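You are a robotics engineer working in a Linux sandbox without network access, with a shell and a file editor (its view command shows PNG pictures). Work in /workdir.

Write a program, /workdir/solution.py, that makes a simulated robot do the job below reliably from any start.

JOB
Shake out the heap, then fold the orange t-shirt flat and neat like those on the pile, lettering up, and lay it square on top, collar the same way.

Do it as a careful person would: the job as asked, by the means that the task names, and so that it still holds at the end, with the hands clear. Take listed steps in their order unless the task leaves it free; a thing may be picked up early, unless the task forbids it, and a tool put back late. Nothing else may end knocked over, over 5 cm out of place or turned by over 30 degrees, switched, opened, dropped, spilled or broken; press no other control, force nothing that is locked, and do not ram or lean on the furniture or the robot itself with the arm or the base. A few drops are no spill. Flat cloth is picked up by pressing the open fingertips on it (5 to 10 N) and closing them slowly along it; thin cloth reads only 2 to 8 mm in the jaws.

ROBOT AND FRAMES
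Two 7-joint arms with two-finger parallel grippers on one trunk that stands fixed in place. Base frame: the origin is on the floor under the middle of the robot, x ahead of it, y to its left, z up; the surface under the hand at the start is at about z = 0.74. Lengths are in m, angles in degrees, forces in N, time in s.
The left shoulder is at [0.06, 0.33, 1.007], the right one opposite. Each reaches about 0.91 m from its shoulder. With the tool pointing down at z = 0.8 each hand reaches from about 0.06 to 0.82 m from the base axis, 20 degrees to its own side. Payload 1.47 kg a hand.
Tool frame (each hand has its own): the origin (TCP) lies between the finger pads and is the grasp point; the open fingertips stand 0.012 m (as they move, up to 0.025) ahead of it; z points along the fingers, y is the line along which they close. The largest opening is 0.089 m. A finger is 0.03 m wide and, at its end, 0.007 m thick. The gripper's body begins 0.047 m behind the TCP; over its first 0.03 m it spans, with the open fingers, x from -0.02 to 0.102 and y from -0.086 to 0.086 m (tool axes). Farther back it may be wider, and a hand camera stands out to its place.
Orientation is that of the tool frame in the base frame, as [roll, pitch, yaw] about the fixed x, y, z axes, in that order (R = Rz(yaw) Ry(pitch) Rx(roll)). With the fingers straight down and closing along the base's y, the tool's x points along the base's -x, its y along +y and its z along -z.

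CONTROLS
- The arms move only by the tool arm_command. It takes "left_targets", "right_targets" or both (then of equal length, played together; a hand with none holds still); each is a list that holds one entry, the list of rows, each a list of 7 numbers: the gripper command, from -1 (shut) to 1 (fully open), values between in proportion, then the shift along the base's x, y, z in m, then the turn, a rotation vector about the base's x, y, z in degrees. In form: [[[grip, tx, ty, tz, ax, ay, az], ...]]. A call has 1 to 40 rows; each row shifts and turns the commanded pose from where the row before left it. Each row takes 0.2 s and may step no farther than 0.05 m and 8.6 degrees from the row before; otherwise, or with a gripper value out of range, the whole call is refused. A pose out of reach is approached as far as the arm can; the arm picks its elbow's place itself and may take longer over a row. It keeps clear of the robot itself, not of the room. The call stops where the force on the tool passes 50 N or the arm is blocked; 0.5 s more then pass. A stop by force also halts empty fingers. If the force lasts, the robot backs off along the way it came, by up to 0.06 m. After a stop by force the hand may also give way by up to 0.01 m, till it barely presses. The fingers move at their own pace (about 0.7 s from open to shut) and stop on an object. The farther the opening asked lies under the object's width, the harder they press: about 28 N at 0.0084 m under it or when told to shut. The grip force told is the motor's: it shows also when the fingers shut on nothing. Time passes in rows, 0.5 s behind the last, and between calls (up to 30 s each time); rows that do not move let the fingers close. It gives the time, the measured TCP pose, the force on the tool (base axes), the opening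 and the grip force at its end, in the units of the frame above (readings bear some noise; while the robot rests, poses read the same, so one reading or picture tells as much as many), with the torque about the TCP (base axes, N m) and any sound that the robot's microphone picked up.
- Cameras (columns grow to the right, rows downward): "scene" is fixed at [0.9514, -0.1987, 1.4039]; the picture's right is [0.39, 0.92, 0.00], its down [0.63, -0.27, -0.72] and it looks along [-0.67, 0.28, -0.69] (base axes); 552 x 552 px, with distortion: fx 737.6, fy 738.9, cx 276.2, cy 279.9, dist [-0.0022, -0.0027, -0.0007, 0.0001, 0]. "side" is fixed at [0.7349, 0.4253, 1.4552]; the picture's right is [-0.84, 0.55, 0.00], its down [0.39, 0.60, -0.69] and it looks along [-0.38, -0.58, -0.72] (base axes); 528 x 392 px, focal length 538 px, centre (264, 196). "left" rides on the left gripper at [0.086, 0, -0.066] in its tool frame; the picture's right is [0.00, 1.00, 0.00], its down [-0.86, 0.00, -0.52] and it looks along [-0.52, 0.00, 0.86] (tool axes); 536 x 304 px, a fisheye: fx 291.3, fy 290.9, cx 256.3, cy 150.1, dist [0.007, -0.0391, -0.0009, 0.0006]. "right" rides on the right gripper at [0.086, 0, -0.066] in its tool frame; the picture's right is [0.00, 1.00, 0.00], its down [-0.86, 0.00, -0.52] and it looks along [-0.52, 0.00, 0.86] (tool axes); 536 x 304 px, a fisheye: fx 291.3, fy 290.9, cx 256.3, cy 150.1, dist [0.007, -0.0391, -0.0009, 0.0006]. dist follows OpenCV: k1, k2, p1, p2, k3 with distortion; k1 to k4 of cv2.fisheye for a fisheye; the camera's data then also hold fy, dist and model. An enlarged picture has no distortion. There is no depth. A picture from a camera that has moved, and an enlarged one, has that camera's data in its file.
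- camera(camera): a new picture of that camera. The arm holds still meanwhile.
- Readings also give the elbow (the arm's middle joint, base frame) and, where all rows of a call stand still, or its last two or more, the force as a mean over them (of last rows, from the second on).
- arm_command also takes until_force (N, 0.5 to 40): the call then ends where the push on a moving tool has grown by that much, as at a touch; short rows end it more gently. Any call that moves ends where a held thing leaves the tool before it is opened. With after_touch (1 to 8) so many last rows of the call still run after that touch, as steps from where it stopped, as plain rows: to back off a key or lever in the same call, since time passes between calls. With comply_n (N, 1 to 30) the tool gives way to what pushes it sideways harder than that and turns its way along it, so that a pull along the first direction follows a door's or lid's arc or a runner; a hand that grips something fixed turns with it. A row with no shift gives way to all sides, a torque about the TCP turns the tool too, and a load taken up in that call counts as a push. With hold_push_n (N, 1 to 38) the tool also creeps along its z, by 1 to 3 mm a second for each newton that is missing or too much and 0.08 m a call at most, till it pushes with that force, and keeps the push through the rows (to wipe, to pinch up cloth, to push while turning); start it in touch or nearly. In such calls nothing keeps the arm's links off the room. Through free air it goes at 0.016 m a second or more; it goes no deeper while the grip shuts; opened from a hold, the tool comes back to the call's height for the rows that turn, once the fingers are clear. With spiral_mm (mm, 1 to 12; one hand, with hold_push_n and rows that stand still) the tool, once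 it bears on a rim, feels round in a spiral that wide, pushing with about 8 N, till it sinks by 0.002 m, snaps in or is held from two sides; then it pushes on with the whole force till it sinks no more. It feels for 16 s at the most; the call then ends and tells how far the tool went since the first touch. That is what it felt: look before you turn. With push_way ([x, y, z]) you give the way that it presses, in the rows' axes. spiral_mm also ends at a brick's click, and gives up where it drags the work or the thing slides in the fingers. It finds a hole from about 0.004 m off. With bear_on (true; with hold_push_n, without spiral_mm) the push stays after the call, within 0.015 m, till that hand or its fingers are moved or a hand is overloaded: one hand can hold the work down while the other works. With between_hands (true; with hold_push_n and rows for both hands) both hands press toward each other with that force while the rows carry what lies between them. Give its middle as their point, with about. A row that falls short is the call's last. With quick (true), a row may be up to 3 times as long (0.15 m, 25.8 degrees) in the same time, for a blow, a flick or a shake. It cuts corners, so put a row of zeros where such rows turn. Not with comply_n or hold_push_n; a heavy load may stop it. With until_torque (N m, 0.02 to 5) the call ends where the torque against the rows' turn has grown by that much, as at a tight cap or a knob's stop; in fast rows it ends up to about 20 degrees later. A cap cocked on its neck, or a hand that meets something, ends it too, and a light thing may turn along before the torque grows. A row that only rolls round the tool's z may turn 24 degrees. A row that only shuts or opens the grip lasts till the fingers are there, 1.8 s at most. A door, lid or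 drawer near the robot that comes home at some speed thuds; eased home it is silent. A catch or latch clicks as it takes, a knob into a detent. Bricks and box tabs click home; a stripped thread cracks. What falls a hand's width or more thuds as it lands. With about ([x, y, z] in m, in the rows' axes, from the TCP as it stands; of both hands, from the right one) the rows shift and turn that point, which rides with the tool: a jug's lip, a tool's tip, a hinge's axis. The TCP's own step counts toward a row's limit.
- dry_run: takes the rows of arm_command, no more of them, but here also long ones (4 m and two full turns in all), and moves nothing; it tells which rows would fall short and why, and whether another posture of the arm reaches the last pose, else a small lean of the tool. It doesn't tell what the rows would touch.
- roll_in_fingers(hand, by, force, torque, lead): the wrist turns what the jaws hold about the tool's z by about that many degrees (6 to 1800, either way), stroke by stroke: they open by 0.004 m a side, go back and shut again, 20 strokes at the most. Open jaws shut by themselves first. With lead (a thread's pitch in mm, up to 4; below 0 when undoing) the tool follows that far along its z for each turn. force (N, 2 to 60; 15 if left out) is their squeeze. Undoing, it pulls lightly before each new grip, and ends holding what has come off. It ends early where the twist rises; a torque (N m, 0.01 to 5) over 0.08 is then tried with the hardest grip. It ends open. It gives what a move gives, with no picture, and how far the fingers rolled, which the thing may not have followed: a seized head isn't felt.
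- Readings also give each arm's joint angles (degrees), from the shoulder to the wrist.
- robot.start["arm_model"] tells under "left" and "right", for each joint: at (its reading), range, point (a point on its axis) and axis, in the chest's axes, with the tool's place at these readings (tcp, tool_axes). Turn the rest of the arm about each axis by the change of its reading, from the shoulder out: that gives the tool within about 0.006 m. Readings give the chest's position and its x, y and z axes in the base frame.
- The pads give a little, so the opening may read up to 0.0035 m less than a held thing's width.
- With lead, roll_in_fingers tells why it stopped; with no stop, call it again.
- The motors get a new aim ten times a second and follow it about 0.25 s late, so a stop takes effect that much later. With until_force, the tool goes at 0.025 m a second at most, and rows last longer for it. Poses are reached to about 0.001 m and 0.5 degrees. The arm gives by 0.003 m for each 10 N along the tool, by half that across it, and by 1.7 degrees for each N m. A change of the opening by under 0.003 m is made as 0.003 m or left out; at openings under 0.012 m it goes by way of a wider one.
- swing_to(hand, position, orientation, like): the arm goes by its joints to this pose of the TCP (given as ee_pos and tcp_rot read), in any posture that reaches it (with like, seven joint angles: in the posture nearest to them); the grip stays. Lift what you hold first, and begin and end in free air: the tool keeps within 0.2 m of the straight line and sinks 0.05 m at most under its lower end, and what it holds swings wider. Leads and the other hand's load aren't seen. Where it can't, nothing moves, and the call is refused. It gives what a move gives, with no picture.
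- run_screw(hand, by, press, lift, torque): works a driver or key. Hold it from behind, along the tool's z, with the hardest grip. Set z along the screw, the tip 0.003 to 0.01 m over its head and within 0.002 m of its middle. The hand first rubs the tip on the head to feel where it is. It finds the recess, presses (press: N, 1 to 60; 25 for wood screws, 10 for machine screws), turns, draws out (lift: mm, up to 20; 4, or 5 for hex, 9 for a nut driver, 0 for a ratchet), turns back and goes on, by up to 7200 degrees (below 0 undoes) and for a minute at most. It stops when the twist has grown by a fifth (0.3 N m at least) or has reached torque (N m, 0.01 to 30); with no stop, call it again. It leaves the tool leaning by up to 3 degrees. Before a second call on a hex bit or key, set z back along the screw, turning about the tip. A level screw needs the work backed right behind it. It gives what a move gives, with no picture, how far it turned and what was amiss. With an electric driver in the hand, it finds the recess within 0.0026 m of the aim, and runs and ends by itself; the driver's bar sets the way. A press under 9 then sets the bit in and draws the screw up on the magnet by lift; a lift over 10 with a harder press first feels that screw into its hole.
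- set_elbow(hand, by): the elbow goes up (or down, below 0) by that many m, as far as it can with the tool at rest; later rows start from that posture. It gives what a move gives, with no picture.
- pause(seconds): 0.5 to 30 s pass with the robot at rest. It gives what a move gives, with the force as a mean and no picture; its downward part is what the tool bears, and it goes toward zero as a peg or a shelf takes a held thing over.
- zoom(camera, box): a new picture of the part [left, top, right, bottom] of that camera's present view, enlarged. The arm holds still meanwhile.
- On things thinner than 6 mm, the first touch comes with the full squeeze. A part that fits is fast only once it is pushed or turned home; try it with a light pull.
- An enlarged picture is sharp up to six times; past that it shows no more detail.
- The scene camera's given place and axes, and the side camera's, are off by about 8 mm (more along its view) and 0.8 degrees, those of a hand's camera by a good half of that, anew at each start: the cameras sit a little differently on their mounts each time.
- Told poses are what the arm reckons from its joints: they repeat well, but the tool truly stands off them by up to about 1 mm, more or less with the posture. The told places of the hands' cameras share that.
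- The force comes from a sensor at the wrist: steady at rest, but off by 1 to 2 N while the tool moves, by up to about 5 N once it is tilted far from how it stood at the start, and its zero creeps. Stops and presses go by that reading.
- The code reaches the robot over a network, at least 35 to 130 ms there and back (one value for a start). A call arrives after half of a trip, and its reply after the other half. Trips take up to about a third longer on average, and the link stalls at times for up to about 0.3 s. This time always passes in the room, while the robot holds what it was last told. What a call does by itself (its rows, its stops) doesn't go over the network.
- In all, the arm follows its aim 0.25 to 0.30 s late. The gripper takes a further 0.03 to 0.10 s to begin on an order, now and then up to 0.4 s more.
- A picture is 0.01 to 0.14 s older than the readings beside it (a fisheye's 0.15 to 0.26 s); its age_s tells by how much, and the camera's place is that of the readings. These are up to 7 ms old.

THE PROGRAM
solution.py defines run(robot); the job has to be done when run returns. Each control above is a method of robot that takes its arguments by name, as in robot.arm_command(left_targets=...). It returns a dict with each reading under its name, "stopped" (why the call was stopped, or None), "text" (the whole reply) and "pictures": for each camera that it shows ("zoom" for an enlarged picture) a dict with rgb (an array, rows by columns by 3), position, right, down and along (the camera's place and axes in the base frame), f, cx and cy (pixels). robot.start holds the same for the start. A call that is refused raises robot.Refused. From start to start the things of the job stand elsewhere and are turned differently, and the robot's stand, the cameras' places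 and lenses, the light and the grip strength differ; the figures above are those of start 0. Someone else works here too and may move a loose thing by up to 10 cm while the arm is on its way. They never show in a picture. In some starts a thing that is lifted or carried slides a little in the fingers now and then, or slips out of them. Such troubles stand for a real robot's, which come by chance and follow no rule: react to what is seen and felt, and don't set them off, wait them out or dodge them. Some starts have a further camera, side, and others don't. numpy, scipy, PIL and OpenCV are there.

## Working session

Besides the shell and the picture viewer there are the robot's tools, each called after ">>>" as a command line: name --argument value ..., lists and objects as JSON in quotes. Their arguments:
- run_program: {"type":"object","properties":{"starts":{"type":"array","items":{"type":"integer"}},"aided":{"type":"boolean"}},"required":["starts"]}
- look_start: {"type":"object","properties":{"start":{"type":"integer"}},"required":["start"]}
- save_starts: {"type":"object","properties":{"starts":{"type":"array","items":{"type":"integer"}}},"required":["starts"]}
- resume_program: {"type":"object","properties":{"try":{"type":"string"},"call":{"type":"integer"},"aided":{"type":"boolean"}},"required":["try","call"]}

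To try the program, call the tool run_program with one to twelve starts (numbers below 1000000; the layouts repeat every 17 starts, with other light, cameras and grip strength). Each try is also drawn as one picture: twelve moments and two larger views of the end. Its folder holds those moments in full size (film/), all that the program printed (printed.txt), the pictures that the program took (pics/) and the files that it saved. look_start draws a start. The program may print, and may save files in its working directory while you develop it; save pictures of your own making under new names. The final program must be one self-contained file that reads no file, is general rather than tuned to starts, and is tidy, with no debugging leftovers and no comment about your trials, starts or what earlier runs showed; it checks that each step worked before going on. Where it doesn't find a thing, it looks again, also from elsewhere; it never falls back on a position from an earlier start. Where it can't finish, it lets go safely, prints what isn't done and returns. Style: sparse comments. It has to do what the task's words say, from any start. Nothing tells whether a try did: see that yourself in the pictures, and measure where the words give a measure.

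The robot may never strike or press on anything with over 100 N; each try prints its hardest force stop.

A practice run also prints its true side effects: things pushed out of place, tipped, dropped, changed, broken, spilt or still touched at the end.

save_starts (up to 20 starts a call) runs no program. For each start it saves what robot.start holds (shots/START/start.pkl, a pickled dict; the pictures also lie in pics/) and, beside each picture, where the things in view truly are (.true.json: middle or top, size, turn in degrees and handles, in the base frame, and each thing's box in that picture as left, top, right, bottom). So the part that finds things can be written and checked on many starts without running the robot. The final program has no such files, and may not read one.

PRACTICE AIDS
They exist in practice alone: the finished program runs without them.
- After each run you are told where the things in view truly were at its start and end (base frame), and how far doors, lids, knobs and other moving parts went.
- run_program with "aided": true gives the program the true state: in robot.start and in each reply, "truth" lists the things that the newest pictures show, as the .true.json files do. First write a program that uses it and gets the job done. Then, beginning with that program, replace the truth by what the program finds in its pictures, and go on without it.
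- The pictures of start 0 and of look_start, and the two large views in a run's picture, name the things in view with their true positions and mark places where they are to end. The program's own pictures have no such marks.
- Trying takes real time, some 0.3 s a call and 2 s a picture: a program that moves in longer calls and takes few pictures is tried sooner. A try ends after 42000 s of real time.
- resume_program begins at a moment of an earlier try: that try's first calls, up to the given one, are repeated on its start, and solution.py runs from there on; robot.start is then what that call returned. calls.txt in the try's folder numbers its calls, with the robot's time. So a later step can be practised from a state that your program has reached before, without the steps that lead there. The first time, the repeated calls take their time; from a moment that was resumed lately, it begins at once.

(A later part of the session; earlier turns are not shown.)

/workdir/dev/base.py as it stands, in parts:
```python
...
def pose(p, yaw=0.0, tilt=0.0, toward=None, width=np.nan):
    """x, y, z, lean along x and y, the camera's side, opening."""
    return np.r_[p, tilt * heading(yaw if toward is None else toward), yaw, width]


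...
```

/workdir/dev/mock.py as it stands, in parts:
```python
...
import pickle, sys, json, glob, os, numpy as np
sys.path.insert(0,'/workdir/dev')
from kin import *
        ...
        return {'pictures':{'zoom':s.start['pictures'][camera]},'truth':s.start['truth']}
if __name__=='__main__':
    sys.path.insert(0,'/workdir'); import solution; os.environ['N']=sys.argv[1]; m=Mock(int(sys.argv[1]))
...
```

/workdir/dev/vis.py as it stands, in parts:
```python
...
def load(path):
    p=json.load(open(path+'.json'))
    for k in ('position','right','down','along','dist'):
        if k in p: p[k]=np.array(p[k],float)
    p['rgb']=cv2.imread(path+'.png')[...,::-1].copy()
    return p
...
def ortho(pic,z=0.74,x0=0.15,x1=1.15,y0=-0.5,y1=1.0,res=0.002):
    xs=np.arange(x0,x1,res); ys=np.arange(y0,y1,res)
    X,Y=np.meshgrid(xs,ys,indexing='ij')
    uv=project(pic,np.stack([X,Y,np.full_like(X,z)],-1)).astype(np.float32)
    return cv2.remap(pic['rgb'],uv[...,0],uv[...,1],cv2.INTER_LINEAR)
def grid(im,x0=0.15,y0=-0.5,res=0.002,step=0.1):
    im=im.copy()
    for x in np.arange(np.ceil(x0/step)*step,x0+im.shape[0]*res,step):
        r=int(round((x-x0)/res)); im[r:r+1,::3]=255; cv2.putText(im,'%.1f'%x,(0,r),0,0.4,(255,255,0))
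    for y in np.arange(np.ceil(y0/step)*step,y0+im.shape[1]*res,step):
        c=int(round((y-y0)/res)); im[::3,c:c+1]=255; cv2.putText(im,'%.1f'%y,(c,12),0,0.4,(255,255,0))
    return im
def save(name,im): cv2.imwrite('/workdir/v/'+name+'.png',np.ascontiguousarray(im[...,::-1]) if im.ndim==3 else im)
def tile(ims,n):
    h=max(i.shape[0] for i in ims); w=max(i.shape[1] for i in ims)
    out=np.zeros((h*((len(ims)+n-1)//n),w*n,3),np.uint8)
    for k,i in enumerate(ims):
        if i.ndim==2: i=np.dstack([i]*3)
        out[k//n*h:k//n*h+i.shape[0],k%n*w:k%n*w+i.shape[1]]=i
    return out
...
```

```bash
cd /workdir; cat > dev/brief.sh <<'EOF'
#!/bin/bash
grep -v "^    [lr] p=\|housing y\|^cam\|^$\|stop=None\|^    ! stopped\|^tip" $1/printed.txt | sed 's/^\[[0-9:]* /[/; s/; the commanded pose.*//' | cut -c1-${2:-150}
EOF
chmod +x dev/brief.sh; for n in 0 1 3 4 5 6; do echo "=== $n"; dev/brief.sh runs/004_start$n 140 | grep -v "File\|\^\|Trace" | head -34; done
```

```text
=== 0
PINCH {'right': 0.0067}
L 0.4517614666319749 true 0.45299999999999996 held [0.6483 0.0592 1.3965] width 0.0061
PINCH {'left': 0.0083}
L 0.5634923483274443 true 0.5259999999999999 held [0.6702 0.0205 1.389 ] width 0.0077
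    ! right hand out of reach, approached as far as the arm can: row 4 (row 4: the arm would meet the other arm; short by 0.039 m and 7.0 de
    ! right hand out of reach, approached as far as the arm can: row 1 (row 1: the arm would meet the robot's body; short by 0.0 m and 3.0 d
    ! right hand out of reach, approached as far as the arm can: row 1 (row 1: the arm would meet the robot's body; short by 0.0 m and 2.0 d
PINCH {'right': 0.0}
    ! right hand out of reach, approached as far as the arm can: row 1 (row 1: the arm would meet the other arm; short by 0.049 m and 2.0 de
STRETCH 0.4834923483274443 0.0 -> 0.6817 0.25
    Job(robot).run()
    spot, way = self.tip(self.survey("diag"), np.array([1.0, 0.0]))
    tip = pts[np.argmax(pts @ way)]
    return _wrapfunc(a, 'argmax', axis=axis, out=out, **kwds)
    return bound(*args, **kwds)
ValueError: attempt to get argmax of an empty sequence
=== 1
PINCH {'right': 0.0068}
L 0.4791766642487001 true 0.44899999999999995 held [0.65   0.061  1.3947] width 0.0064
PINCH {'left': 0.004}
L 0.529275634726159 true 0.5399999999999999 held [0.6699 0.0215 1.3928] width 0.004
PINCH {'right': 0.004}
L 0.6060101856312801 true 0.5379999999999999 held [0.6486 0.0583 1.3941] width 0.004
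PINCH {'left': 0.0035}
[t=69.3 rows=2 {'until_force': 3.0}] stop=stopped in row 1 (left hand): the force on the tool changed by as much as was asked
STRETCH 0.5260101856312801 2.35 -> 0.5477000000000001 3.35
[t=78.7 rows=6 {'quick': True}] stop=stopped in row 6 (left hand): the force on the tool passed its limit at 70 N (the readings are from aft
    ! left hand out of reach, approached as far as the arm can: row 6 (row 6: the arm would meet the other arm; short by 0.028 m and 0.0 deg
PINCH {'left': 0.0}
STRETCH 0.15965833312867367 -0.75 -> 0.3585 -0.5
TUCK -0.654 -> -0.308 [ 52.  34. -82.  49.  50.  86. -92.] z 1.299
not open enough
=== 3
PINCH {'right': 0.0084}
L 0.5031248782290327 true 0.43799999999999994 held [0.6499 0.0595 1.395 ] width 0.0076
PINCH {'left': 0.0034}
[t=30.4 rows=15 {'quick': True}] stop=stopped in row 3 (left hand): the arm was blocked (arm near the other arm)
    ! left hand out of reach, approached as far as the arm can: row 2 (row 2: the arm would meet the other arm; short by 0.02 m and 0.0 degr
    ! the left wrist leant on something, up to 6 N
L 0.28 true 1.0379999999999998 held [ 0.4983 -0.1587  0.8293] width 0.0034
    ! the left wrist leant on something, up to 8 N
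PINCH {'right': 0.0049}
L 0.607340219046786 true 0.5169999999999999 held [0.6474 0.0591 1.3962] width 0.0046
PINCH {'left': 0.0046}
STRETCH 0.5273402190467861 6.9 -> 0.5186 6.9
TUCK -0.655 -> -0.349 [ 46.  31. -70.  52.  39.  88. -50.] z 1.251
PINCH {'left': 0.0042}
[t=80.1 rows=3 {'until_force': 3.0}] stop=stopped in row 3 (left hand): the force on the tool changed by as much as was asked
STRETCH 0.23236309537551297 -0.15000000000000002 -> 0.3869 2.25
[t=81.8 rows=5 {'quick': True}] stop=stopped in row 5 (left hand): the arm was blocked
TUCK -0.676 -> -0.33 [ 53.  30. -76.  53.  43.  79. -74.] z 1.311
[t=83.3 rows=0 swing] stop=stopped (left hand): the arm was blocked
    Job(robot).run()
    self.lay(d, 0.42 if d > 0.45 else 0.50, yc, self.near + 0.05, 1.30)
    a.move(*legs, quick=True)
    self.last = self.robot.arm_command(**{h + "_targets": [rows[h][k:k + 40]] for h in hands}, **options)
Refused: row 1 steps farther than a row can; nothing moved
=== 4
PINCH {'right': 0.0075}
L 0.4490150887124109 true 0.44099999999999995 held [0.6489 0.0603 1.3965] width 0.0073
PINCH {'left': 0.0083}
L 0.48919121954486045 true 0.48099999999999987 held [0.6718 0.0205 1.3902] width 0.0075
PINCH {'right': 0.0039}
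L 0.5505826993035852 true 0.572 held [0.6486 0.0599 1.3955] width 0.0036
PINCH {'left': 0.0039}
[t=54.3 rows=3 {'until_force': 3.0}] stop=stopped in row 1 (left hand): the force on the tool changed by as much as was asked
STRETCH 0.47058269930358515 1.65 -> 0.5146999999999999 3.25
PINCH {'left': 0.0036}
[t=71.9 rows=3 {'until_force': 3.0}] stop=stopped in row 3 (right hand): the force on the tool changed by as much as was asked
STRETCH 0.32168970439252403 0.4 -> 0.4556 2.8
TUCK -0.456 -> -0.33 [ 51.  30. -79.  53.  43.  84. -74.] z 1.303
not open enough
=== 5
PINCH {'right': 0.0079}
L 0.4632960167646496 true 0.45599999999999996 held [0.6488 0.0592 1.396 ] width 0.0076
PINCH {'left': 0.0043}
L 0.64 true 0.5449999999999999 held [0.6718 0.0218 1.3913] width 0.0043
PINCH {'right': 0.004}
STRETCH 0.56 3.95 -> 0.5569 3.95
PINCH {'left': 0.0043}
[t=67.2 rows=3 {'until_force': 3.0}] stop=stopped in row 3 (right hand): the force on the tool changed by as much as was asked
STRETCH 0.35628995345217973 0.5 -> 0.5057 2.55
SPOTS [array([0.65008381, 0.13972113]), array([ 0.63118841, -0.17463525])] closing 86.56019203921329
PINCH {'left': 0.0053, 'right': 0.0023}
[t=91.7 rows=3 {'until_force': 3.0}] stop=stopped in row 1 (left hand): the force on the tool changed by as much as was asked
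STRETCH 0.3064365746022775 0.4 -> 0.3343 2.9000000000000004
SPOTS [array([0.6260083 , 0.08454658]), array([ 0.6840083 , -0.19145342])] closing 101.86773189756609
PINCH {'left': 0.0073, 'right': 0.0043}
[t=116.7 rows=3 {'until_force': 3.0}] stop=stopped in row 1 (right hand): the force on the tool changed by as much as was asked
STRETCH 0.27339513285975386 -0.3 -> 0.3127 2.7
TUCK -0.675 -> -0.333 [ 51.  30. -74.  51.  42.  83.  -3.] z 1.299
TUCK -0.44 -> -0.327 [ 129.   50. -109.  147.   53.   66.  -17.] z 0.866
=== 6
PINCH {'right': 0.0084}
L 0.3462913099769127 true 0.359 held [0.6486 0.058  1.3961] width 0.008
PINCH {'left': 0.0072}
L 0.6090031456513978 true 0.5209999999999999 held [0.6685 0.0219 1.3964] width 0.0064
PINCH {'right': 0.004}
[t=49.4 rows=2 {'until_force': 3.0}] stop=stopped in row 1 (left hand): the force on the tool changed by as much as was asked
STRETCH 0.5290031456513978 0.65 -> 0.5718 3.1
PINCH {'left': 0.0044}
[t=72.2 rows=3 {'until_force': 3.0}] stop=stopped in row 2 (left hand): the force on the tool changed by as much as was asked
STRETCH 0.2065456764749645 -0.1 -> 0.3164 2.25
[t=73.9 rows=5 {'quick': True}] stop=stopped in row 5 (left hand): the arm was blocked
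    ! left hand out of reach, approached as far as the arm can: row 4 (row 4: the arm is stretched; short by 0.025 m and 8.0 degrees)
    ! left hand out of reach, approached as far as the arm can: row 3 (row 3: the arm is stretched; short by 0.013 m and 1.0 degrees)
not open enough
```

```bash
cd /workdir; for n in 7 8 9 13 16; do echo "=== $n"; dev/brief.sh runs/004_start$n 140 | grep -v "File\|\^\|Trace" | head -34; done
```

```text
=== 7
PINCH {'right': 0.0084}
L 0.3547079440091927 true 0.3739999999999999 held [0.6494 0.0599 1.3957] width 0.0076
PINCH {'left': 0.0053}
L 0.5981341071827578 true 0.5489999999999999 held [0.6685 0.0223 1.3941] width 0.0048
PINCH {'right': 0.0039}
STRETCH 0.5181341071827579 6.2 -> 0.5119 6.2
    ! left hand out of reach, approached as far as the arm can: row 2 (row 2: the arm would meet the other arm; short by 0.022 m and 2.0 deg
PINCH {'left': 0.0}
STRETCH 0.24084427440147 0.75 -> 0.4414 0.7
[t=68.2 rows=5 {'quick': True}] stop=stopped in row 5 (left hand): the arm was blocked
[t=69.5 rows=13 {'quick': True}] stop=stopped in row 1 (left hand): the force on the tool passed its limit at 484 N (the readings are from a
[t=70.3 rows=4 {'quick': True}] stop=stopped in row 1 (left hand): the force on the tool passed its limit at 204 N (the readings are from af
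not open enough
=== 8
PINCH {'right': 0.0084}
L 0.43918178584305745 true 0.4069999999999999 held [0.6479 0.06   1.3954] width 0.0073
PINCH {'left': 0.0067}
L 0.43077575425473735 true 0.44699999999999995 held [0.6702 0.0211 1.3938] width 0.0059
PINCH {'right': 0.0049}
L 0.5531942268842153 true 0.564 held [0.6489 0.06   1.3948] width 0.0049
PINCH {'left': 0.0032}
[t=64.4 rows=3 {'until_force': 3.0}] stop=stopped in row 2 (left hand): the force on the tool changed by as much as was asked
STRETCH 0.47319422688421525 0.5 -> 0.5294 2.95
[t=66.1 rows=5 {'quick': True}] stop=stopped in row 5 (left hand): the arm was blocked
    ! left hand out of reach, approached as far as the arm can: row 2 (row 2: the arm is stretched; short by 0.044 m and 5.0 degrees)
[t=73.7 rows=15 {'quick': True}] stop=stopped in row 9 (left hand): the force on the tool passed its limit at 64 N (the readings are from af
PINCH {'left': 0.0011}
[t=79.9 rows=3 {'until_force': 3.0}] stop=stopped in row 1 (left hand): the force on the tool changed by as much as was asked (hand on the o
STRETCH 0.04460631831574076 -2.8 -> 0.055 -0.6
    ! left hand out of reach, approached as far as the arm can: row 2 (row 2: the arm is stretched; short by 0.031 m and 6.0 degrees)
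    ! left hand out of reach, approached as far as the arm can: row 4 (row 4: the arm is stretched; short by 0.068 m and 2.0 degrees)
    ! right hand out of reach, approached as far as the arm can: row 4 (row 4: the arm is stretched; short by 0.04 m and 6.0 degrees)
TUCK -0.444 -> -0.335 [ 31.  58. -55.  28.  77.  16.   1.] z 1.337
    Job(robot).run()
    self.let_go()
    a.move({"left": TOP, "right": PARK}, quick=True)
    self.clear_rack(paths["right"])
    self.swing("right", here, best[1])
    self.last = self.robot.swing_to(hand=h, position=s[:3].tolist(), like=np.degrees(q).tolist(),
                                    orientation=Rot.from_matrix(rotation(s)).as_euler("xyz", degrees=True).tolist())
Refused: it found no way there; nothing moved
=== 9
PINCH {'right': 0.0088}
L 0.4086906728846459 true 0.4039999999999999 held [0.6487 0.0588 1.3965] width 0.0079
PINCH {'left': 0.0048}
L 0.598875684516674 true 0.5379999999999999 held [0.6704 0.0209 1.3917] width 0.0044
PINCH {'right': 0.0044}
[t=41.3 rows=2 {'until_force': 3.0}] stop=stopped in row 1 (right hand): the force on the tool changed by as much as was asked
STRETCH 0.518875684516674 2.15 -> 0.5359 3.85
PINCH {'left': 0.004}
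[t=65.5 rows=3 {'until_force': 3.0}] stop=stopped in row 3 (left hand): the force on the tool changed by as much as was asked
STRETCH 0.2458645344708797 0.15 -> 0.4184 2.5999999999999996
TUCK -0.77 -> -0.34 [  44.   30.  -75.   50.   42.   86. -109.] z 1.297
SPOTS [array([ 0.32417176, -0.28520202]), array([ 0.48427393, -0.3032238 ])] closing 173.57757851544534
    ! left hand out of reach, approached as far as the arm can: row 3 (row 3: the arm would meet the other arm; short by 0.113 m and 17.0 de
PINCH {'left': 0.0, 'right': 0.0}
TUCK -0.497 -> -0.479 [-47.   7.  53. 114.  -6.  62. -75.] z 0.954
TUCK -0.477 -> -0.384 [ 47.  24. -63.  55.  30.  79. -57.] z 1.299
STRETCH 0.265994630943124 -0.1 -> 0.4667 0.15
TUCK -0.778 -> -0.34 [ 41.  31. -80.  51.  45.  87. -70.] z 1.297
SPOTS [array([0.58187609, 0.00612574]), array([0.31387609, 0.05212574])] closing -9.73944594549724
PINCH {'left': 0.0044, 'right': 0.0044}
[t=124.0 rows=3 {'until_force': 3.0}] stop=stopped in row 1 (right hand): the force on the tool changed by as much as was asked
STRETCH 0.2680817276933775 0.30000000000000004 -> 0.3037 2.55
=== 13
PINCH {'right': 0.0048}
L 0.5313001394331873 true 0.4969999999999999 held [0.6492 0.0586 1.3953] width 0.0044
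TUCK -0.515 -> -0.295 [ 70.  37. -82.  48.  62.  59. -12.] z 1.395
PINCH {'left': 0.0044}
L 0.5607348914699952 true 0.5509999999999999 held [0.6705 0.0217 1.3941] width 0.0044
PINCH {'right': 0.0032}
[t=54.5 rows=3 {'until_force': 3.0}] stop=stopped in row 2 (right hand): the force on the tool changed by as much as was asked
STRETCH 0.4807348914699952 0.45 -> 0.5710999999999999 2.3
PINCH {'left': 0.0036}
[t=80.3 rows=3 {'until_force': 3.0}] stop=stopped in row 3 (left hand): the force on the tool changed by as much as was asked
STRETCH 0.20031257689448814 -0.15 -> 0.394 2.7
SPOTS [array([ 0.67106524, -0.01180494]), array([ 0.36334685, -0.16843685])] closing 116.97657514230505
PINCH {'left': 0.0044, 'right': 0.0065}
[t=106.2 rows=3 {'until_force': 3.0}] stop=stopped in row 2 (right hand): the force on the tool changed by as much as was asked
STRETCH 0.35081193066000466 -0.05 -> 0.444 2.45
not open enough
=== 16
PINCH {'right': 0.0048}
L 0.45658015609557046 true 0.4859999999999999 held [0.6472 0.0586 1.3964] width 0.0044
TUCK -0.573 -> -0.275 [ 71.  37. -81.  48.  62.  59. -11.] z 1.396
PINCH {'left': 0.0044}
L 0.5705219517329976 true 0.566 held [0.6702 0.0211 1.39  ] width 0.0041
PINCH {'right': 0.0041}
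[t=46.3 rows=3 {'until_force': 3.0}] stop=stopped in row 1 (right hand): the force on the tool changed by as much as was asked
STRETCH 0.49052195173299756 1.1 -> 0.5287 2.9
PINCH {'left': 0.0044}
[t=70.1 rows=3 {'until_force': 3.0}] stop=stopped in row 3 (left hand): the force on the tool changed by as much as was asked
STRETCH 0.19210131122780966 0.15 -> 0.37829999999999997 2.75
SPOTS [array([ 6.55107461e-01, -3.15496560e-04]), array([ 0.35002288, -0.17053886])] closing 119.15953606369166
PINCH {'left': 0.0088, 'right': 0.0036}
[t=96.2 rows=3 {'until_force': 3.0}] stop=stopped in row 2 (right hand): the force on the tool changed by as much as was asked
STRETCH 0.3437207478771517 0.3 -> 0.44389999999999996 2.7
TUCK -0.712 -> -0.344 [ 49.  28. -75.  54.  39.  83. -99.] z 1.304
[t=102.4 rows=12 {'quick': True}] stop=stopped in row 10 (right hand): the arm was blocked (forearm on something outside)
    ! the right forearm leant on something, up to 208 N
TUCK -0.664 -> -0.583 [ 11.  -8.   1. 121.   0.  67. -78.] z 0.994
[t=103.4 rows=0 swing] stop=stopped (right hand): the arm was blocked (forearm on something outside)
    ! the right forearm leant on something, up to 39 N
[t=104.5 rows=4 {'quick': True}] stop=stopped in row 2 (right hand): the arm was blocked (forearm on something outside)
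    ! the right forearm leant on something, up to 24 N
TUCK -0.591 -> -0.536 [ 10.  -8.   2. 120.   0.  68. -78.] z 0.999
[t=105.6 rows=0 swing] stop=stopped (right hand): the arm was blocked (forearm on something outside)
    ! the right forearm leant on something, up to 36 N
[t=106.4 rows=5 {'quick': True}] stop=stopped in row 2 (right hand): the arm was blocked (forearm on something outside)
    ! the right forearm leant on something, up to 75 N
not open enough
```

```bash
cd /workdir; cat > dev/sheet.py <<'EOF'
import sys,glob,os
sys.path.insert(0,'/workdir/dev')
from vis import *
def sheet(paths,n=4,w=380,name='t'):
    ims=[]
    for p in paths:
        im=cv2.imread(p)[...,::-1]
        s=w/im.shape[1]; im=cv2.resize(im,None,fx=s,fy=s,interpolation=cv2.INTER_AREA).copy()
        cv2.putText(im,p.split('/')[-3].replace('start','s')+' '+os.path.basename(p)[:-4],(3,14),0,0.45,(0,255,255),1)
        ims.append(im)
    save(name,tile(ims,n))
if __name__=='__main__':
    n,w=int(sys.argv[1]),int(sys.argv[2]); sheet(sys.argv[3:],n,w)
EOF
ls runs/004_start5/pics/*.png | xargs -n1 basename | tr '\n' ' '; python3 dev/sheet.py 4 380 $(ls runs/004_start5/pics/*_scene.png runs/004_start5/pics/*_zoom.png | sort | tail -n +2)
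```

```text
000_left.png 000_right.png 000_scene.png 000_side.png 005_left.png 006_zoom.png 008_right.png 012_left.png 013_scene.png 015_left.png 016_scene.png 018_left.png 022_right.png 023_scene.png 025_right.png 026_scene.png 028_right.png 033_scene.png 035_scene.png 037_left.png 038_zoom.png 040_left.png 048_scene.png 053_left.png 054_zoom.png 056_left.png 058_right.png 065_scene.png 070_scene.png 071_left.png 072_zoom.png 074_left.png 075_right.png 082_scene.png 089_scene.png 090_left.png 091_zoom.png 
```

View /workdir/v/t.png

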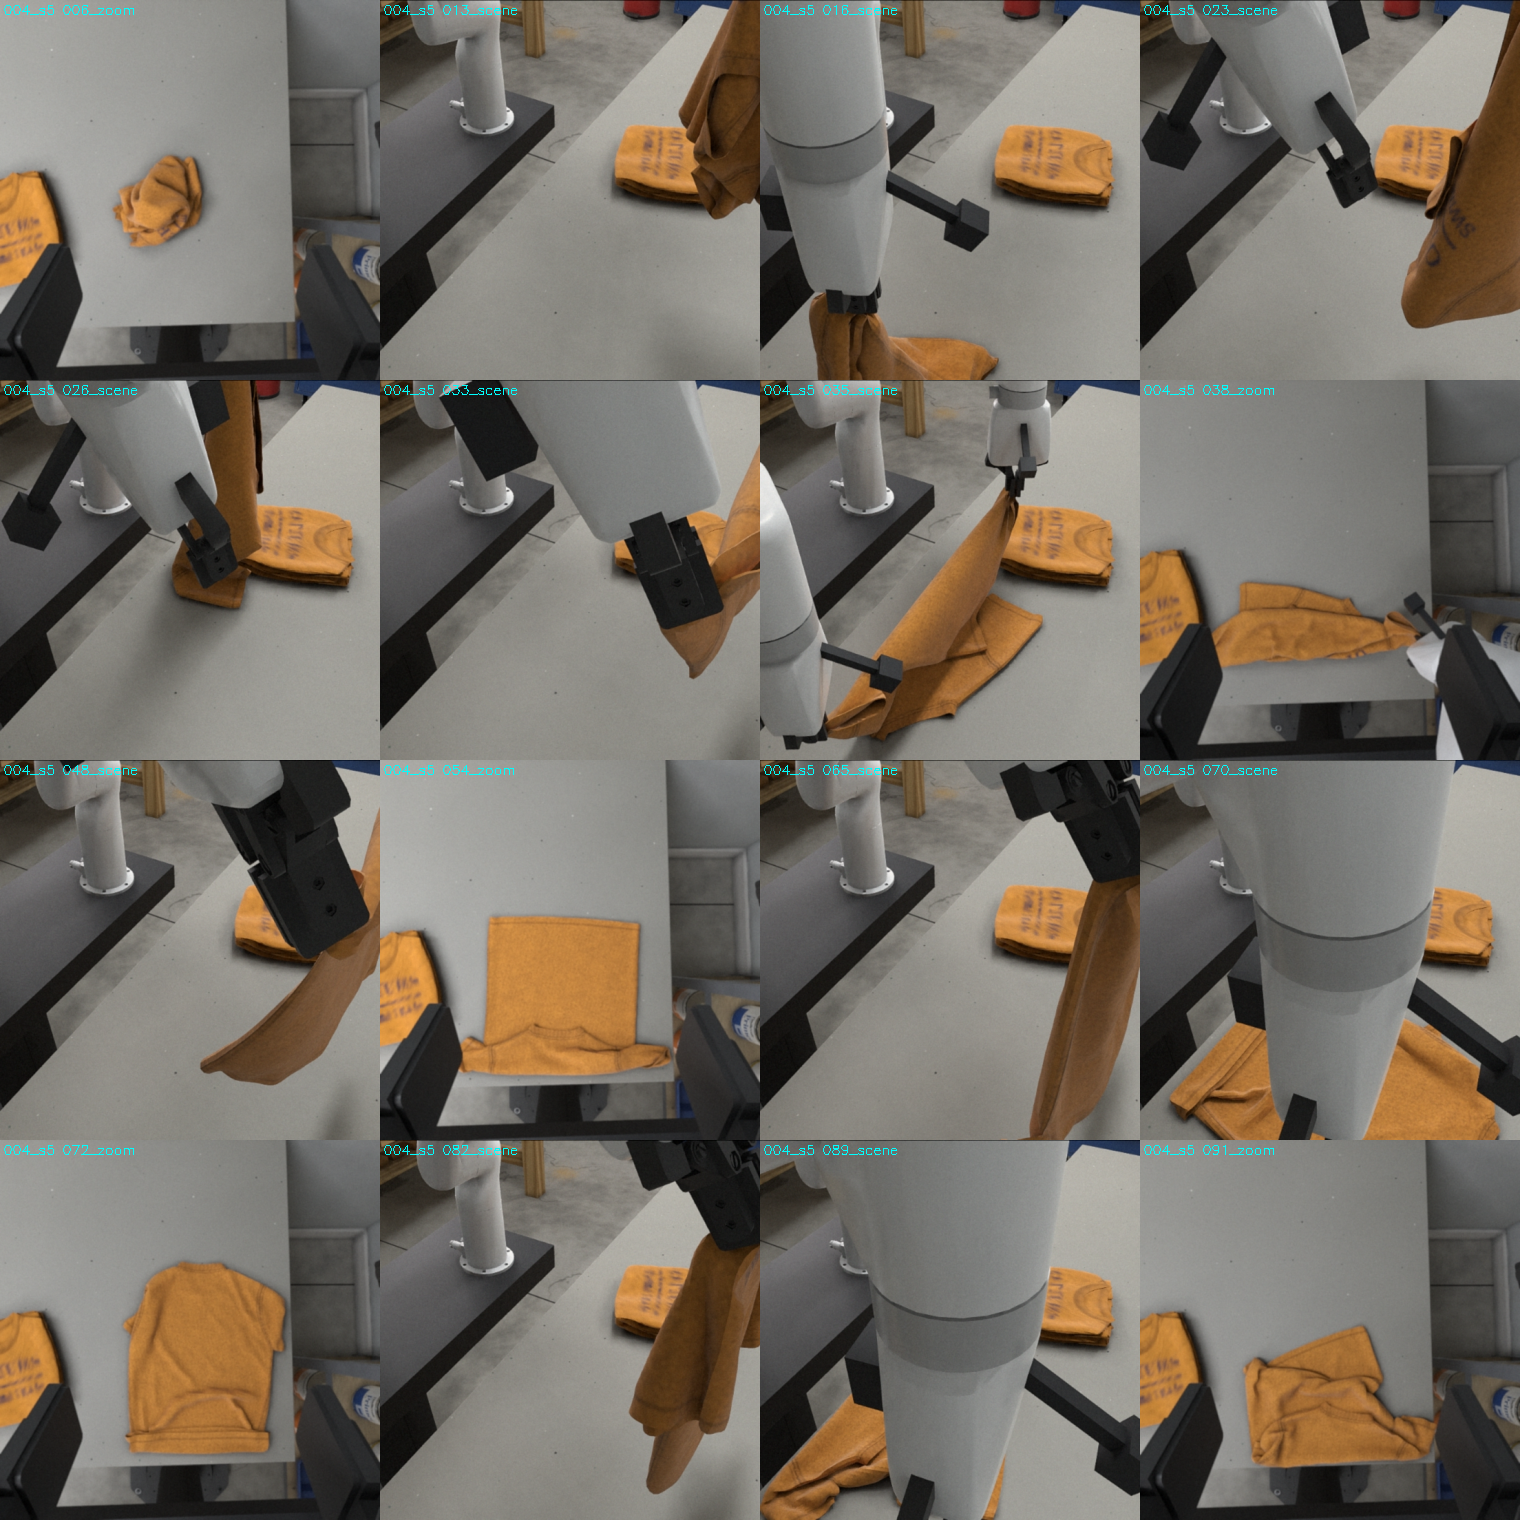

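```bash
cd /workdir; python3 dev/sheet.py 5 310 $(for n in 1 3 4 6 7 9 13 16; do ls runs/004_start$n/pics/*_zoom.png | sort | tail -n +2; done)
```

```text
(no output)
```

View /workdir/v/t.png

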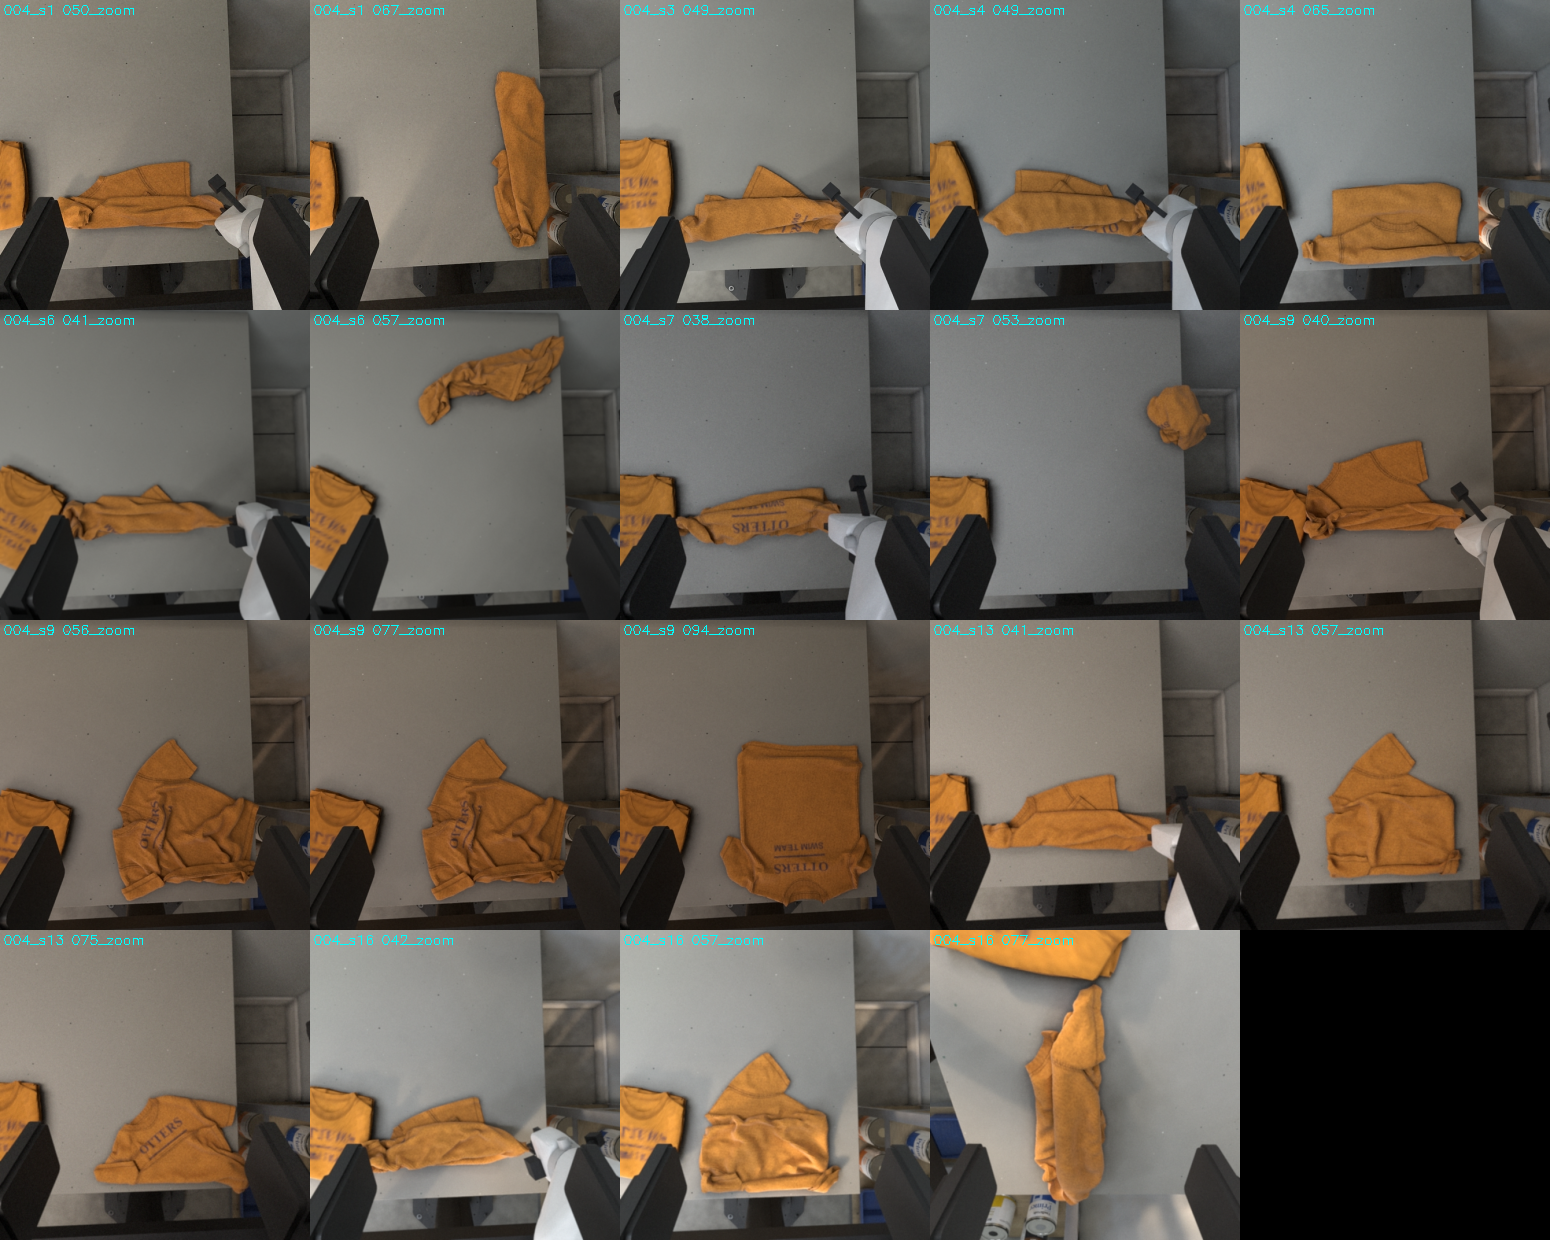

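```bash
cd /workdir; python3 - <<'EOF'
import sys; sys.path.insert(0,'dev')
from vis import *
ims=[]
for p in ['004_start5/pics/054_zoom','004_start5/pics/072_zoom','004_start9/pics/094_zoom','004_start9/pics/056_zoom']:
    pic=load('runs/'+p)
    im=ortho(pic,0.744,0.2,0.9,-0.4,0.35,0.001)
    ims.append(grid(im,0.2,-0.4,0.001,0.1))
save('t',tile(ims,2))
EOF
grep "^cam" runs/004_start5/printed.txt | cut -c1-200; echo;  grep "^cam" runs/004_start9/printed.txt | cut -c1-200
```

```text
cam left heap [([[0.64, 0.036, 0.742], [0.564, 0.017, 0.741], [0.542, 0.138, 0.741], [0.62, -0.033, 0.743]], [0.468, 0.093, 0.741], 0.17)]
cam right before pinch [([[0.64, 0.036, 0.742], [0.564, 0.017, 0.742], [0.542, 0.138, 0.741], [0.621, -0.033, 0.74]], [0.468, 0.093, 0.742], 0.17)]
cam left hang [([[0.682, 0.126, 1.137], [0.705, 0.108, 0.968], [0.651, 0.053, 0.945], [0.672, 0.077, 1.357]], [0.663, 0.029, 1.121], 0.1)]
cam scene  [([[0.686, 0.133, 1.138], [0.713, 0.126, 0.971], [0.663, 0.07, 0.944], [0.672, 0.077, 1.357]], [0.666, 0.036, 1.12], 0.1)]
cam left trail [([[0.547, -0.179, 0.794], [0.593, -0.076, 0.753], [0.558, -0.102, 0.741], [0.507, -0.25, 1.02]], [0.461, -0.268, 0.8], 0.15)]
cam scene  [([[0.546, -0.179, 0.795], [0.593, -0.076, 0.753], [0.558, -0.102, 0.741], [0.507, -0.25, 1.021]], [0.454, -0.267, 0.802], 0.15)]
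cam left before pinch [([[0.547, -0.178, 0.795], [0.594, -0.08, 0.752], [0.559, -0.102, 0.74], [0.507, -0.249, 1.021]], [0.461, -0.266, 0.801], 0.15)]
cam right hang [([[0.695, 0.079, 1.099], [0.689, 0.015, 1.392], [0.6, -0.022, 1.012], [0.78, 0.006, 0.856]], [0.652, 0.018, 0.909], 0.12)]
cam scene  [([[0.699, 0.051, 1.097], [0.687, 0.016, 1.396], [0.617, -0.032, 1.012], [0.738, 0.021, 0.855]], [0.645, 0.004, 0.913], 0.1)]
cam right trail [([[0.422, 0.308, 0.918], [0.425, 0.239, 1.225], [0.335, 0.226, 0.861], [0.471, 0.161, 0.744]], [0.368, 0.287, 0.759], 0.14)]
cam scene  [([[0.452, 0.281, 0.912], [0.426, 0.239, 1.224], [0.341, 0.22, 0.86], [0.471, 0.161, 0.744]], [0.388, 0.257, 0.757], 0.13)]
cam right before pinch [([[0.423, 0.276, 0.908], [0.426, 0.238, 1.225], [0.34, 0.198, 0.865], [0.471, 0.16, 0.741]], [0.388, 0.268, 0.758], 0.13)]
cam scene diag hang [([[0.702, 0.06, 1.036], [0.689, 0.289, 1.245], [0.697, 0.172, 0.941], [0.685, -0.256, 1.227]], [0.667, -0.094, 1.028], 0.19)]
cam scene diag held [([[0.505, 0.063, 0.746], [0.442, 0.291, 0.908], [0.562, 0.166, 0.741], [0.434, -0.255, 0.895]], [0.476, -0.103, 0.742], 0.3)]
cam left diag [([[0.505, 0.063, 0.746], [0.424, 0.257, 0.772], [0.558, 0.167, 0.741], [0.433, -0.205, 0.855]], [0.476, -0.103, 0.742], 0.33)]
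cam left before pinch [([[0.505, 0.063, 0.746], [0.424, 0.257, 0.772], [0.561, 0.165, 0.741], [0.433, -0.205, 0.855]], [0.476, -0.103, 0.742], 0.33)]
cam scene hanging [([[0.573, -0.154, 0.959], [0.685, 0.145, 0.911], [0.718, 0.239, 1.28], [0.694, -0.271, 1.275]], [0.696, 0.002, 1.201], 0.17)]
cam left pair [([[0.647, -0.194, 0.743], [0.666, 0.159, 0.746], [0.354, 0.254, 0.746], [0.36, -0.252, 0.741]], [0.403, 0.006, 0.746], 0.74)]
cam left before pinch [([[0.647, -0.194, 0.742], [0.667, 0.159, 0.742], [0.354, 0.254, 0.746], [0.36, -0.252, 0.741]], [0.403, 0.006, 0.746], 0.74)]
cam right before pinch [([[0.647, -0.194, 0.742], [0.667, 0.159, 0.742], [0.354, 0.254, 0.746], [0.36, -0.252, 0.741]], [0.403, 0.006, 0.746], 0.74)]
cam scene hanging [([[0.712, -0.207, 1.286], [0.711, 0.123, 1.274], [0.685, 0.187, 0.904], [0.639, -0.218, 0.889]], [0.701, -0.048, 0.804], 0.13)]
cam scene  [([[0.35, -0.212, 0.742], [0.352, 0.124, 0.75], [0.61, 0.124, 0.751], [0.608, -0.209, 0.741]], [0.746, -0.056, 0.745], 0.76)]
cam left lay 0 [([[0.35, -0.212, 0.742], [0.352, 0.124, 0.75], [0.61, 0.124, 0.751], [0.608, -0.209, 0.741]], [0.746, -0.056, 0.745], 0.76)]
cam left before pinch [([[0.35, -0.212, 0.742], [0.353, 0.124, 0.75], [0.612, 0.125, 0.747], [0.608, -0.209, 0.741]], [0.744, -0.056, 0.746], 0.76)]
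cam right before pinch [([[0.35, -0.212, 0.742], [0.353, 0.124, 0.75], [0.612, 0.125, 0.747], [0.608, -0.209, 0.741]], [0.744, -0.056, 0.746], 0.76)]
cam scene hanging [([[0.638, -0.101, 0.868], [0.678, 0.155, 0.94], [0.682, 0.096, 1.187], [0.703, -0.224, 1.16]], [0.737, -0.069, 1.242], 0.18)]
cam scene  [([[0.596, -0.096, 0.742], [0.489, 0.167, 0.748], [0.35, 0.089, 0.745], [0.357, -0.261, 0.741]], [0.401, -0.066, 0.746], 0.52)]
cam left lay 1 [([[0.596, -0.096, 0.742], [0.489, 0.167, 0.748], [0.35, 0.089, 0.745], [0.357, -0.261, 0.741]], [0.401, -0.066, 0.746], 0.52)]

cam left heap [([[0.446, 0.015, 0.742], [0.522, 0.033, 0.741], [0.544, -0.088, 0.741], [0.466, 0.083, 0.743]], [0.618, -0.043, 0.741], 0.17)]
cam right before pinch [([[0.446, 0.015, 0.742], [0.522, 0.033, 0.741], [0.544, -0.088, 0.741], [0.469, 0.082, 0.74]], [0.618, -0.043, 0.741], 0.17)]
cam left hang [([[0.692, 0.1, 1.144], [0.64, 0.067, 1.0], [0.718, 0.064, 0.995], [0.685, 0.081, 1.388]], [0.684, 0.121, 1.184], 0.09)]
cam scene  [([[0.699, 0.097, 1.144], [0.669, 0.056, 0.998], [0.74, 0.062, 0.996], [0.685, 0.081, 1.387]], [0.684, 0.119, 1.184], 0.09)]
cam left trail [([[0.537, -0.142, 0.764], [0.568, -0.039, 0.742], [0.612, -0.025, 0.741], [0.533, -0.231, 0.964]], [0.544, -0.137, 0.772], 0.19)]
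cam scene  [([[0.536, -0.142, 0.763], [0.568, -0.039, 0.742], [0.612, -0.025, 0.741], [0.532, -0.23, 0.964]], [0.544, -0.137, 0.771], 0.19)]
cam left before pinch [([[0.537, -0.142, 0.764], [0.57, -0.038, 0.742], [0.616, -0.023, 0.743], [0.532, -0.23, 0.965]], [0.544, -0.137, 0.771], 0.19)]
cam right hang [([[0.641, -0.007, 0.849], [0.707, 0.068, 1.02], [0.7, 0.008, 1.389], [0.694, -0.02, 0.905]], [0.635, 0.018, 1.166], 0.09)]
cam scene  [([[0.627, 0.001, 0.862], [0.715, 0.038, 1.025], [0.697, 0.009, 1.397], [0.684, -0.01, 0.916]], [0.638, 0.032, 1.174], 0.08)]
cam right trail [([[0.485, 0.08, 0.752], [0.422, 0.283, 0.814], [0.434, 0.235, 1.176], [0.523, 0.161, 0.741]], [0.385, 0.215, 0.948], 0.13)]
cam scene  [([[0.485, 0.08, 0.753], [0.424, 0.28, 0.814], [0.434, 0.235, 1.176], [0.523, 0.161, 0.741]], [0.386, 0.216, 0.948], 0.13)]
cam right before pinch [([[0.481, 0.081, 0.755], [0.425, 0.275, 0.812], [0.434, 0.235, 1.176], [0.524, 0.161, 0.741]], [0.388, 0.212, 0.947], 0.13)]
cam scene diag hang [([[0.667, -0.263, 1.23], [0.685, -0.053, 1.082], [0.696, 0.272, 1.246], [0.788, -0.046, 0.938]], [0.709, 0.177, 1.04], 0.18)]
cam scene diag held [([[0.421, -0.264, 0.905], [0.415, -0.062, 0.742], [0.455, 0.273, 0.886], [0.649, -0.096, 0.748]], [0.544, 0.167, 0.742], 0.4)]
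cam left diag [([[0.419, -0.213, 0.867], [0.413, -0.07, 0.741], [0.439, 0.201, 0.787], [0.649, -0.096, 0.748]], [0.541, 0.167, 0.742], 0.4)]
cam left before pinch [([[0.419, -0.213, 0.867], [0.413, -0.07, 0.741], [0.439, 0.201, 0.787], [0.651, -0.095, 0.746]], [0.541, 0.167, 0.742], 0.4)]
cam scene hanging [([[0.7, -0.309, 1.284], [0.721, -0.287, 1.043], [0.639, -0.113, 0.846], [0.685, 0.116, 1.291]], [0.653, 0.061, 1.043], 0.17)]
cam left pair [([[0.321, -0.31, 0.752], [0.492, -0.327, 0.751], [0.682, -0.073, 0.747], [0.264, 0.064, 0.751]], [0.451, 0.056, 0.746], 0.65)]
cam left before pinch [([[0.321, -0.31, 0.752], [0.492, -0.327, 0.751], [0.682, -0.073, 0.747], [0.264, 0.064, 0.751]], [0.451, 0.056, 0.746], 0.65)]
cam right before pinch [([[0.321, -0.31, 0.752], [0.492, -0.327, 0.751], [0.682, -0.073, 0.747], [0.264, 0.064, 0.751]], [0.451, 0.056, 0.746], 0.65)]
cam scene hanging [([[0.321, -0.31, 0.752], [0.492, -0.327, 0.751], [0.682, -0.073, 0.747], [0.264, 0.064, 0.751]], [0.451, 0.056, 0.746], 0.65)]
cam scene  [([[0.321, -0.31, 0.752], [0.492, -0.327, 0.751], [0.682, -0.073, 0.747], [0.264, 0.064, 0.751]], [0.451, 0.056, 0.746], 0.65)]
cam left lay 0 [([[0.321, -0.31, 0.752], [0.492, -0.327, 0.751], [0.682, -0.073, 0.747], [0.264, 0.064, 0.751]], [0.451, 0.056, 0.746], 0.65)]
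cam left before pinch [([[0.321, -0.31, 0.752], [0.492, -0.327, 0.751], [0.682, -0.073, 0.747], [0.267, 0.066, 0.746]], [0.451, 0.057, 0.746], 0.65)]
cam right before pinch [([[0.321, -0.31, 0.752], [0.492, -0.327, 0.751], [0.682, -0.073, 0.747], [0.267, 0.066, 0.746]], [0.451, 0.057, 0.746], 0.65)]
cam scene hanging [([[0.714, -0.216, 0.913], [0.753, 0.046, 0.923], [0.716, 0.064, 1.201], [0.679, -0.274, 1.217]], [0.662, -0.103, 1.249], 0.22)]
cam scene  [([[0.663, -0.273, 0.748], [0.666, 0.052, 0.742], [0.337, 0.073, 0.741], [0.341, -0.282, 0.742]], [0.234, -0.112, 0.743], 0.84)]
cam left lay 1 [([[0.663, -0.273, 0.748], [0.666, 0.052, 0.742], [0.337, 0.073, 0.741], [0.341, -0.282, 0.742]], [0.234, -0.112, 0.743], 0.84)]
```

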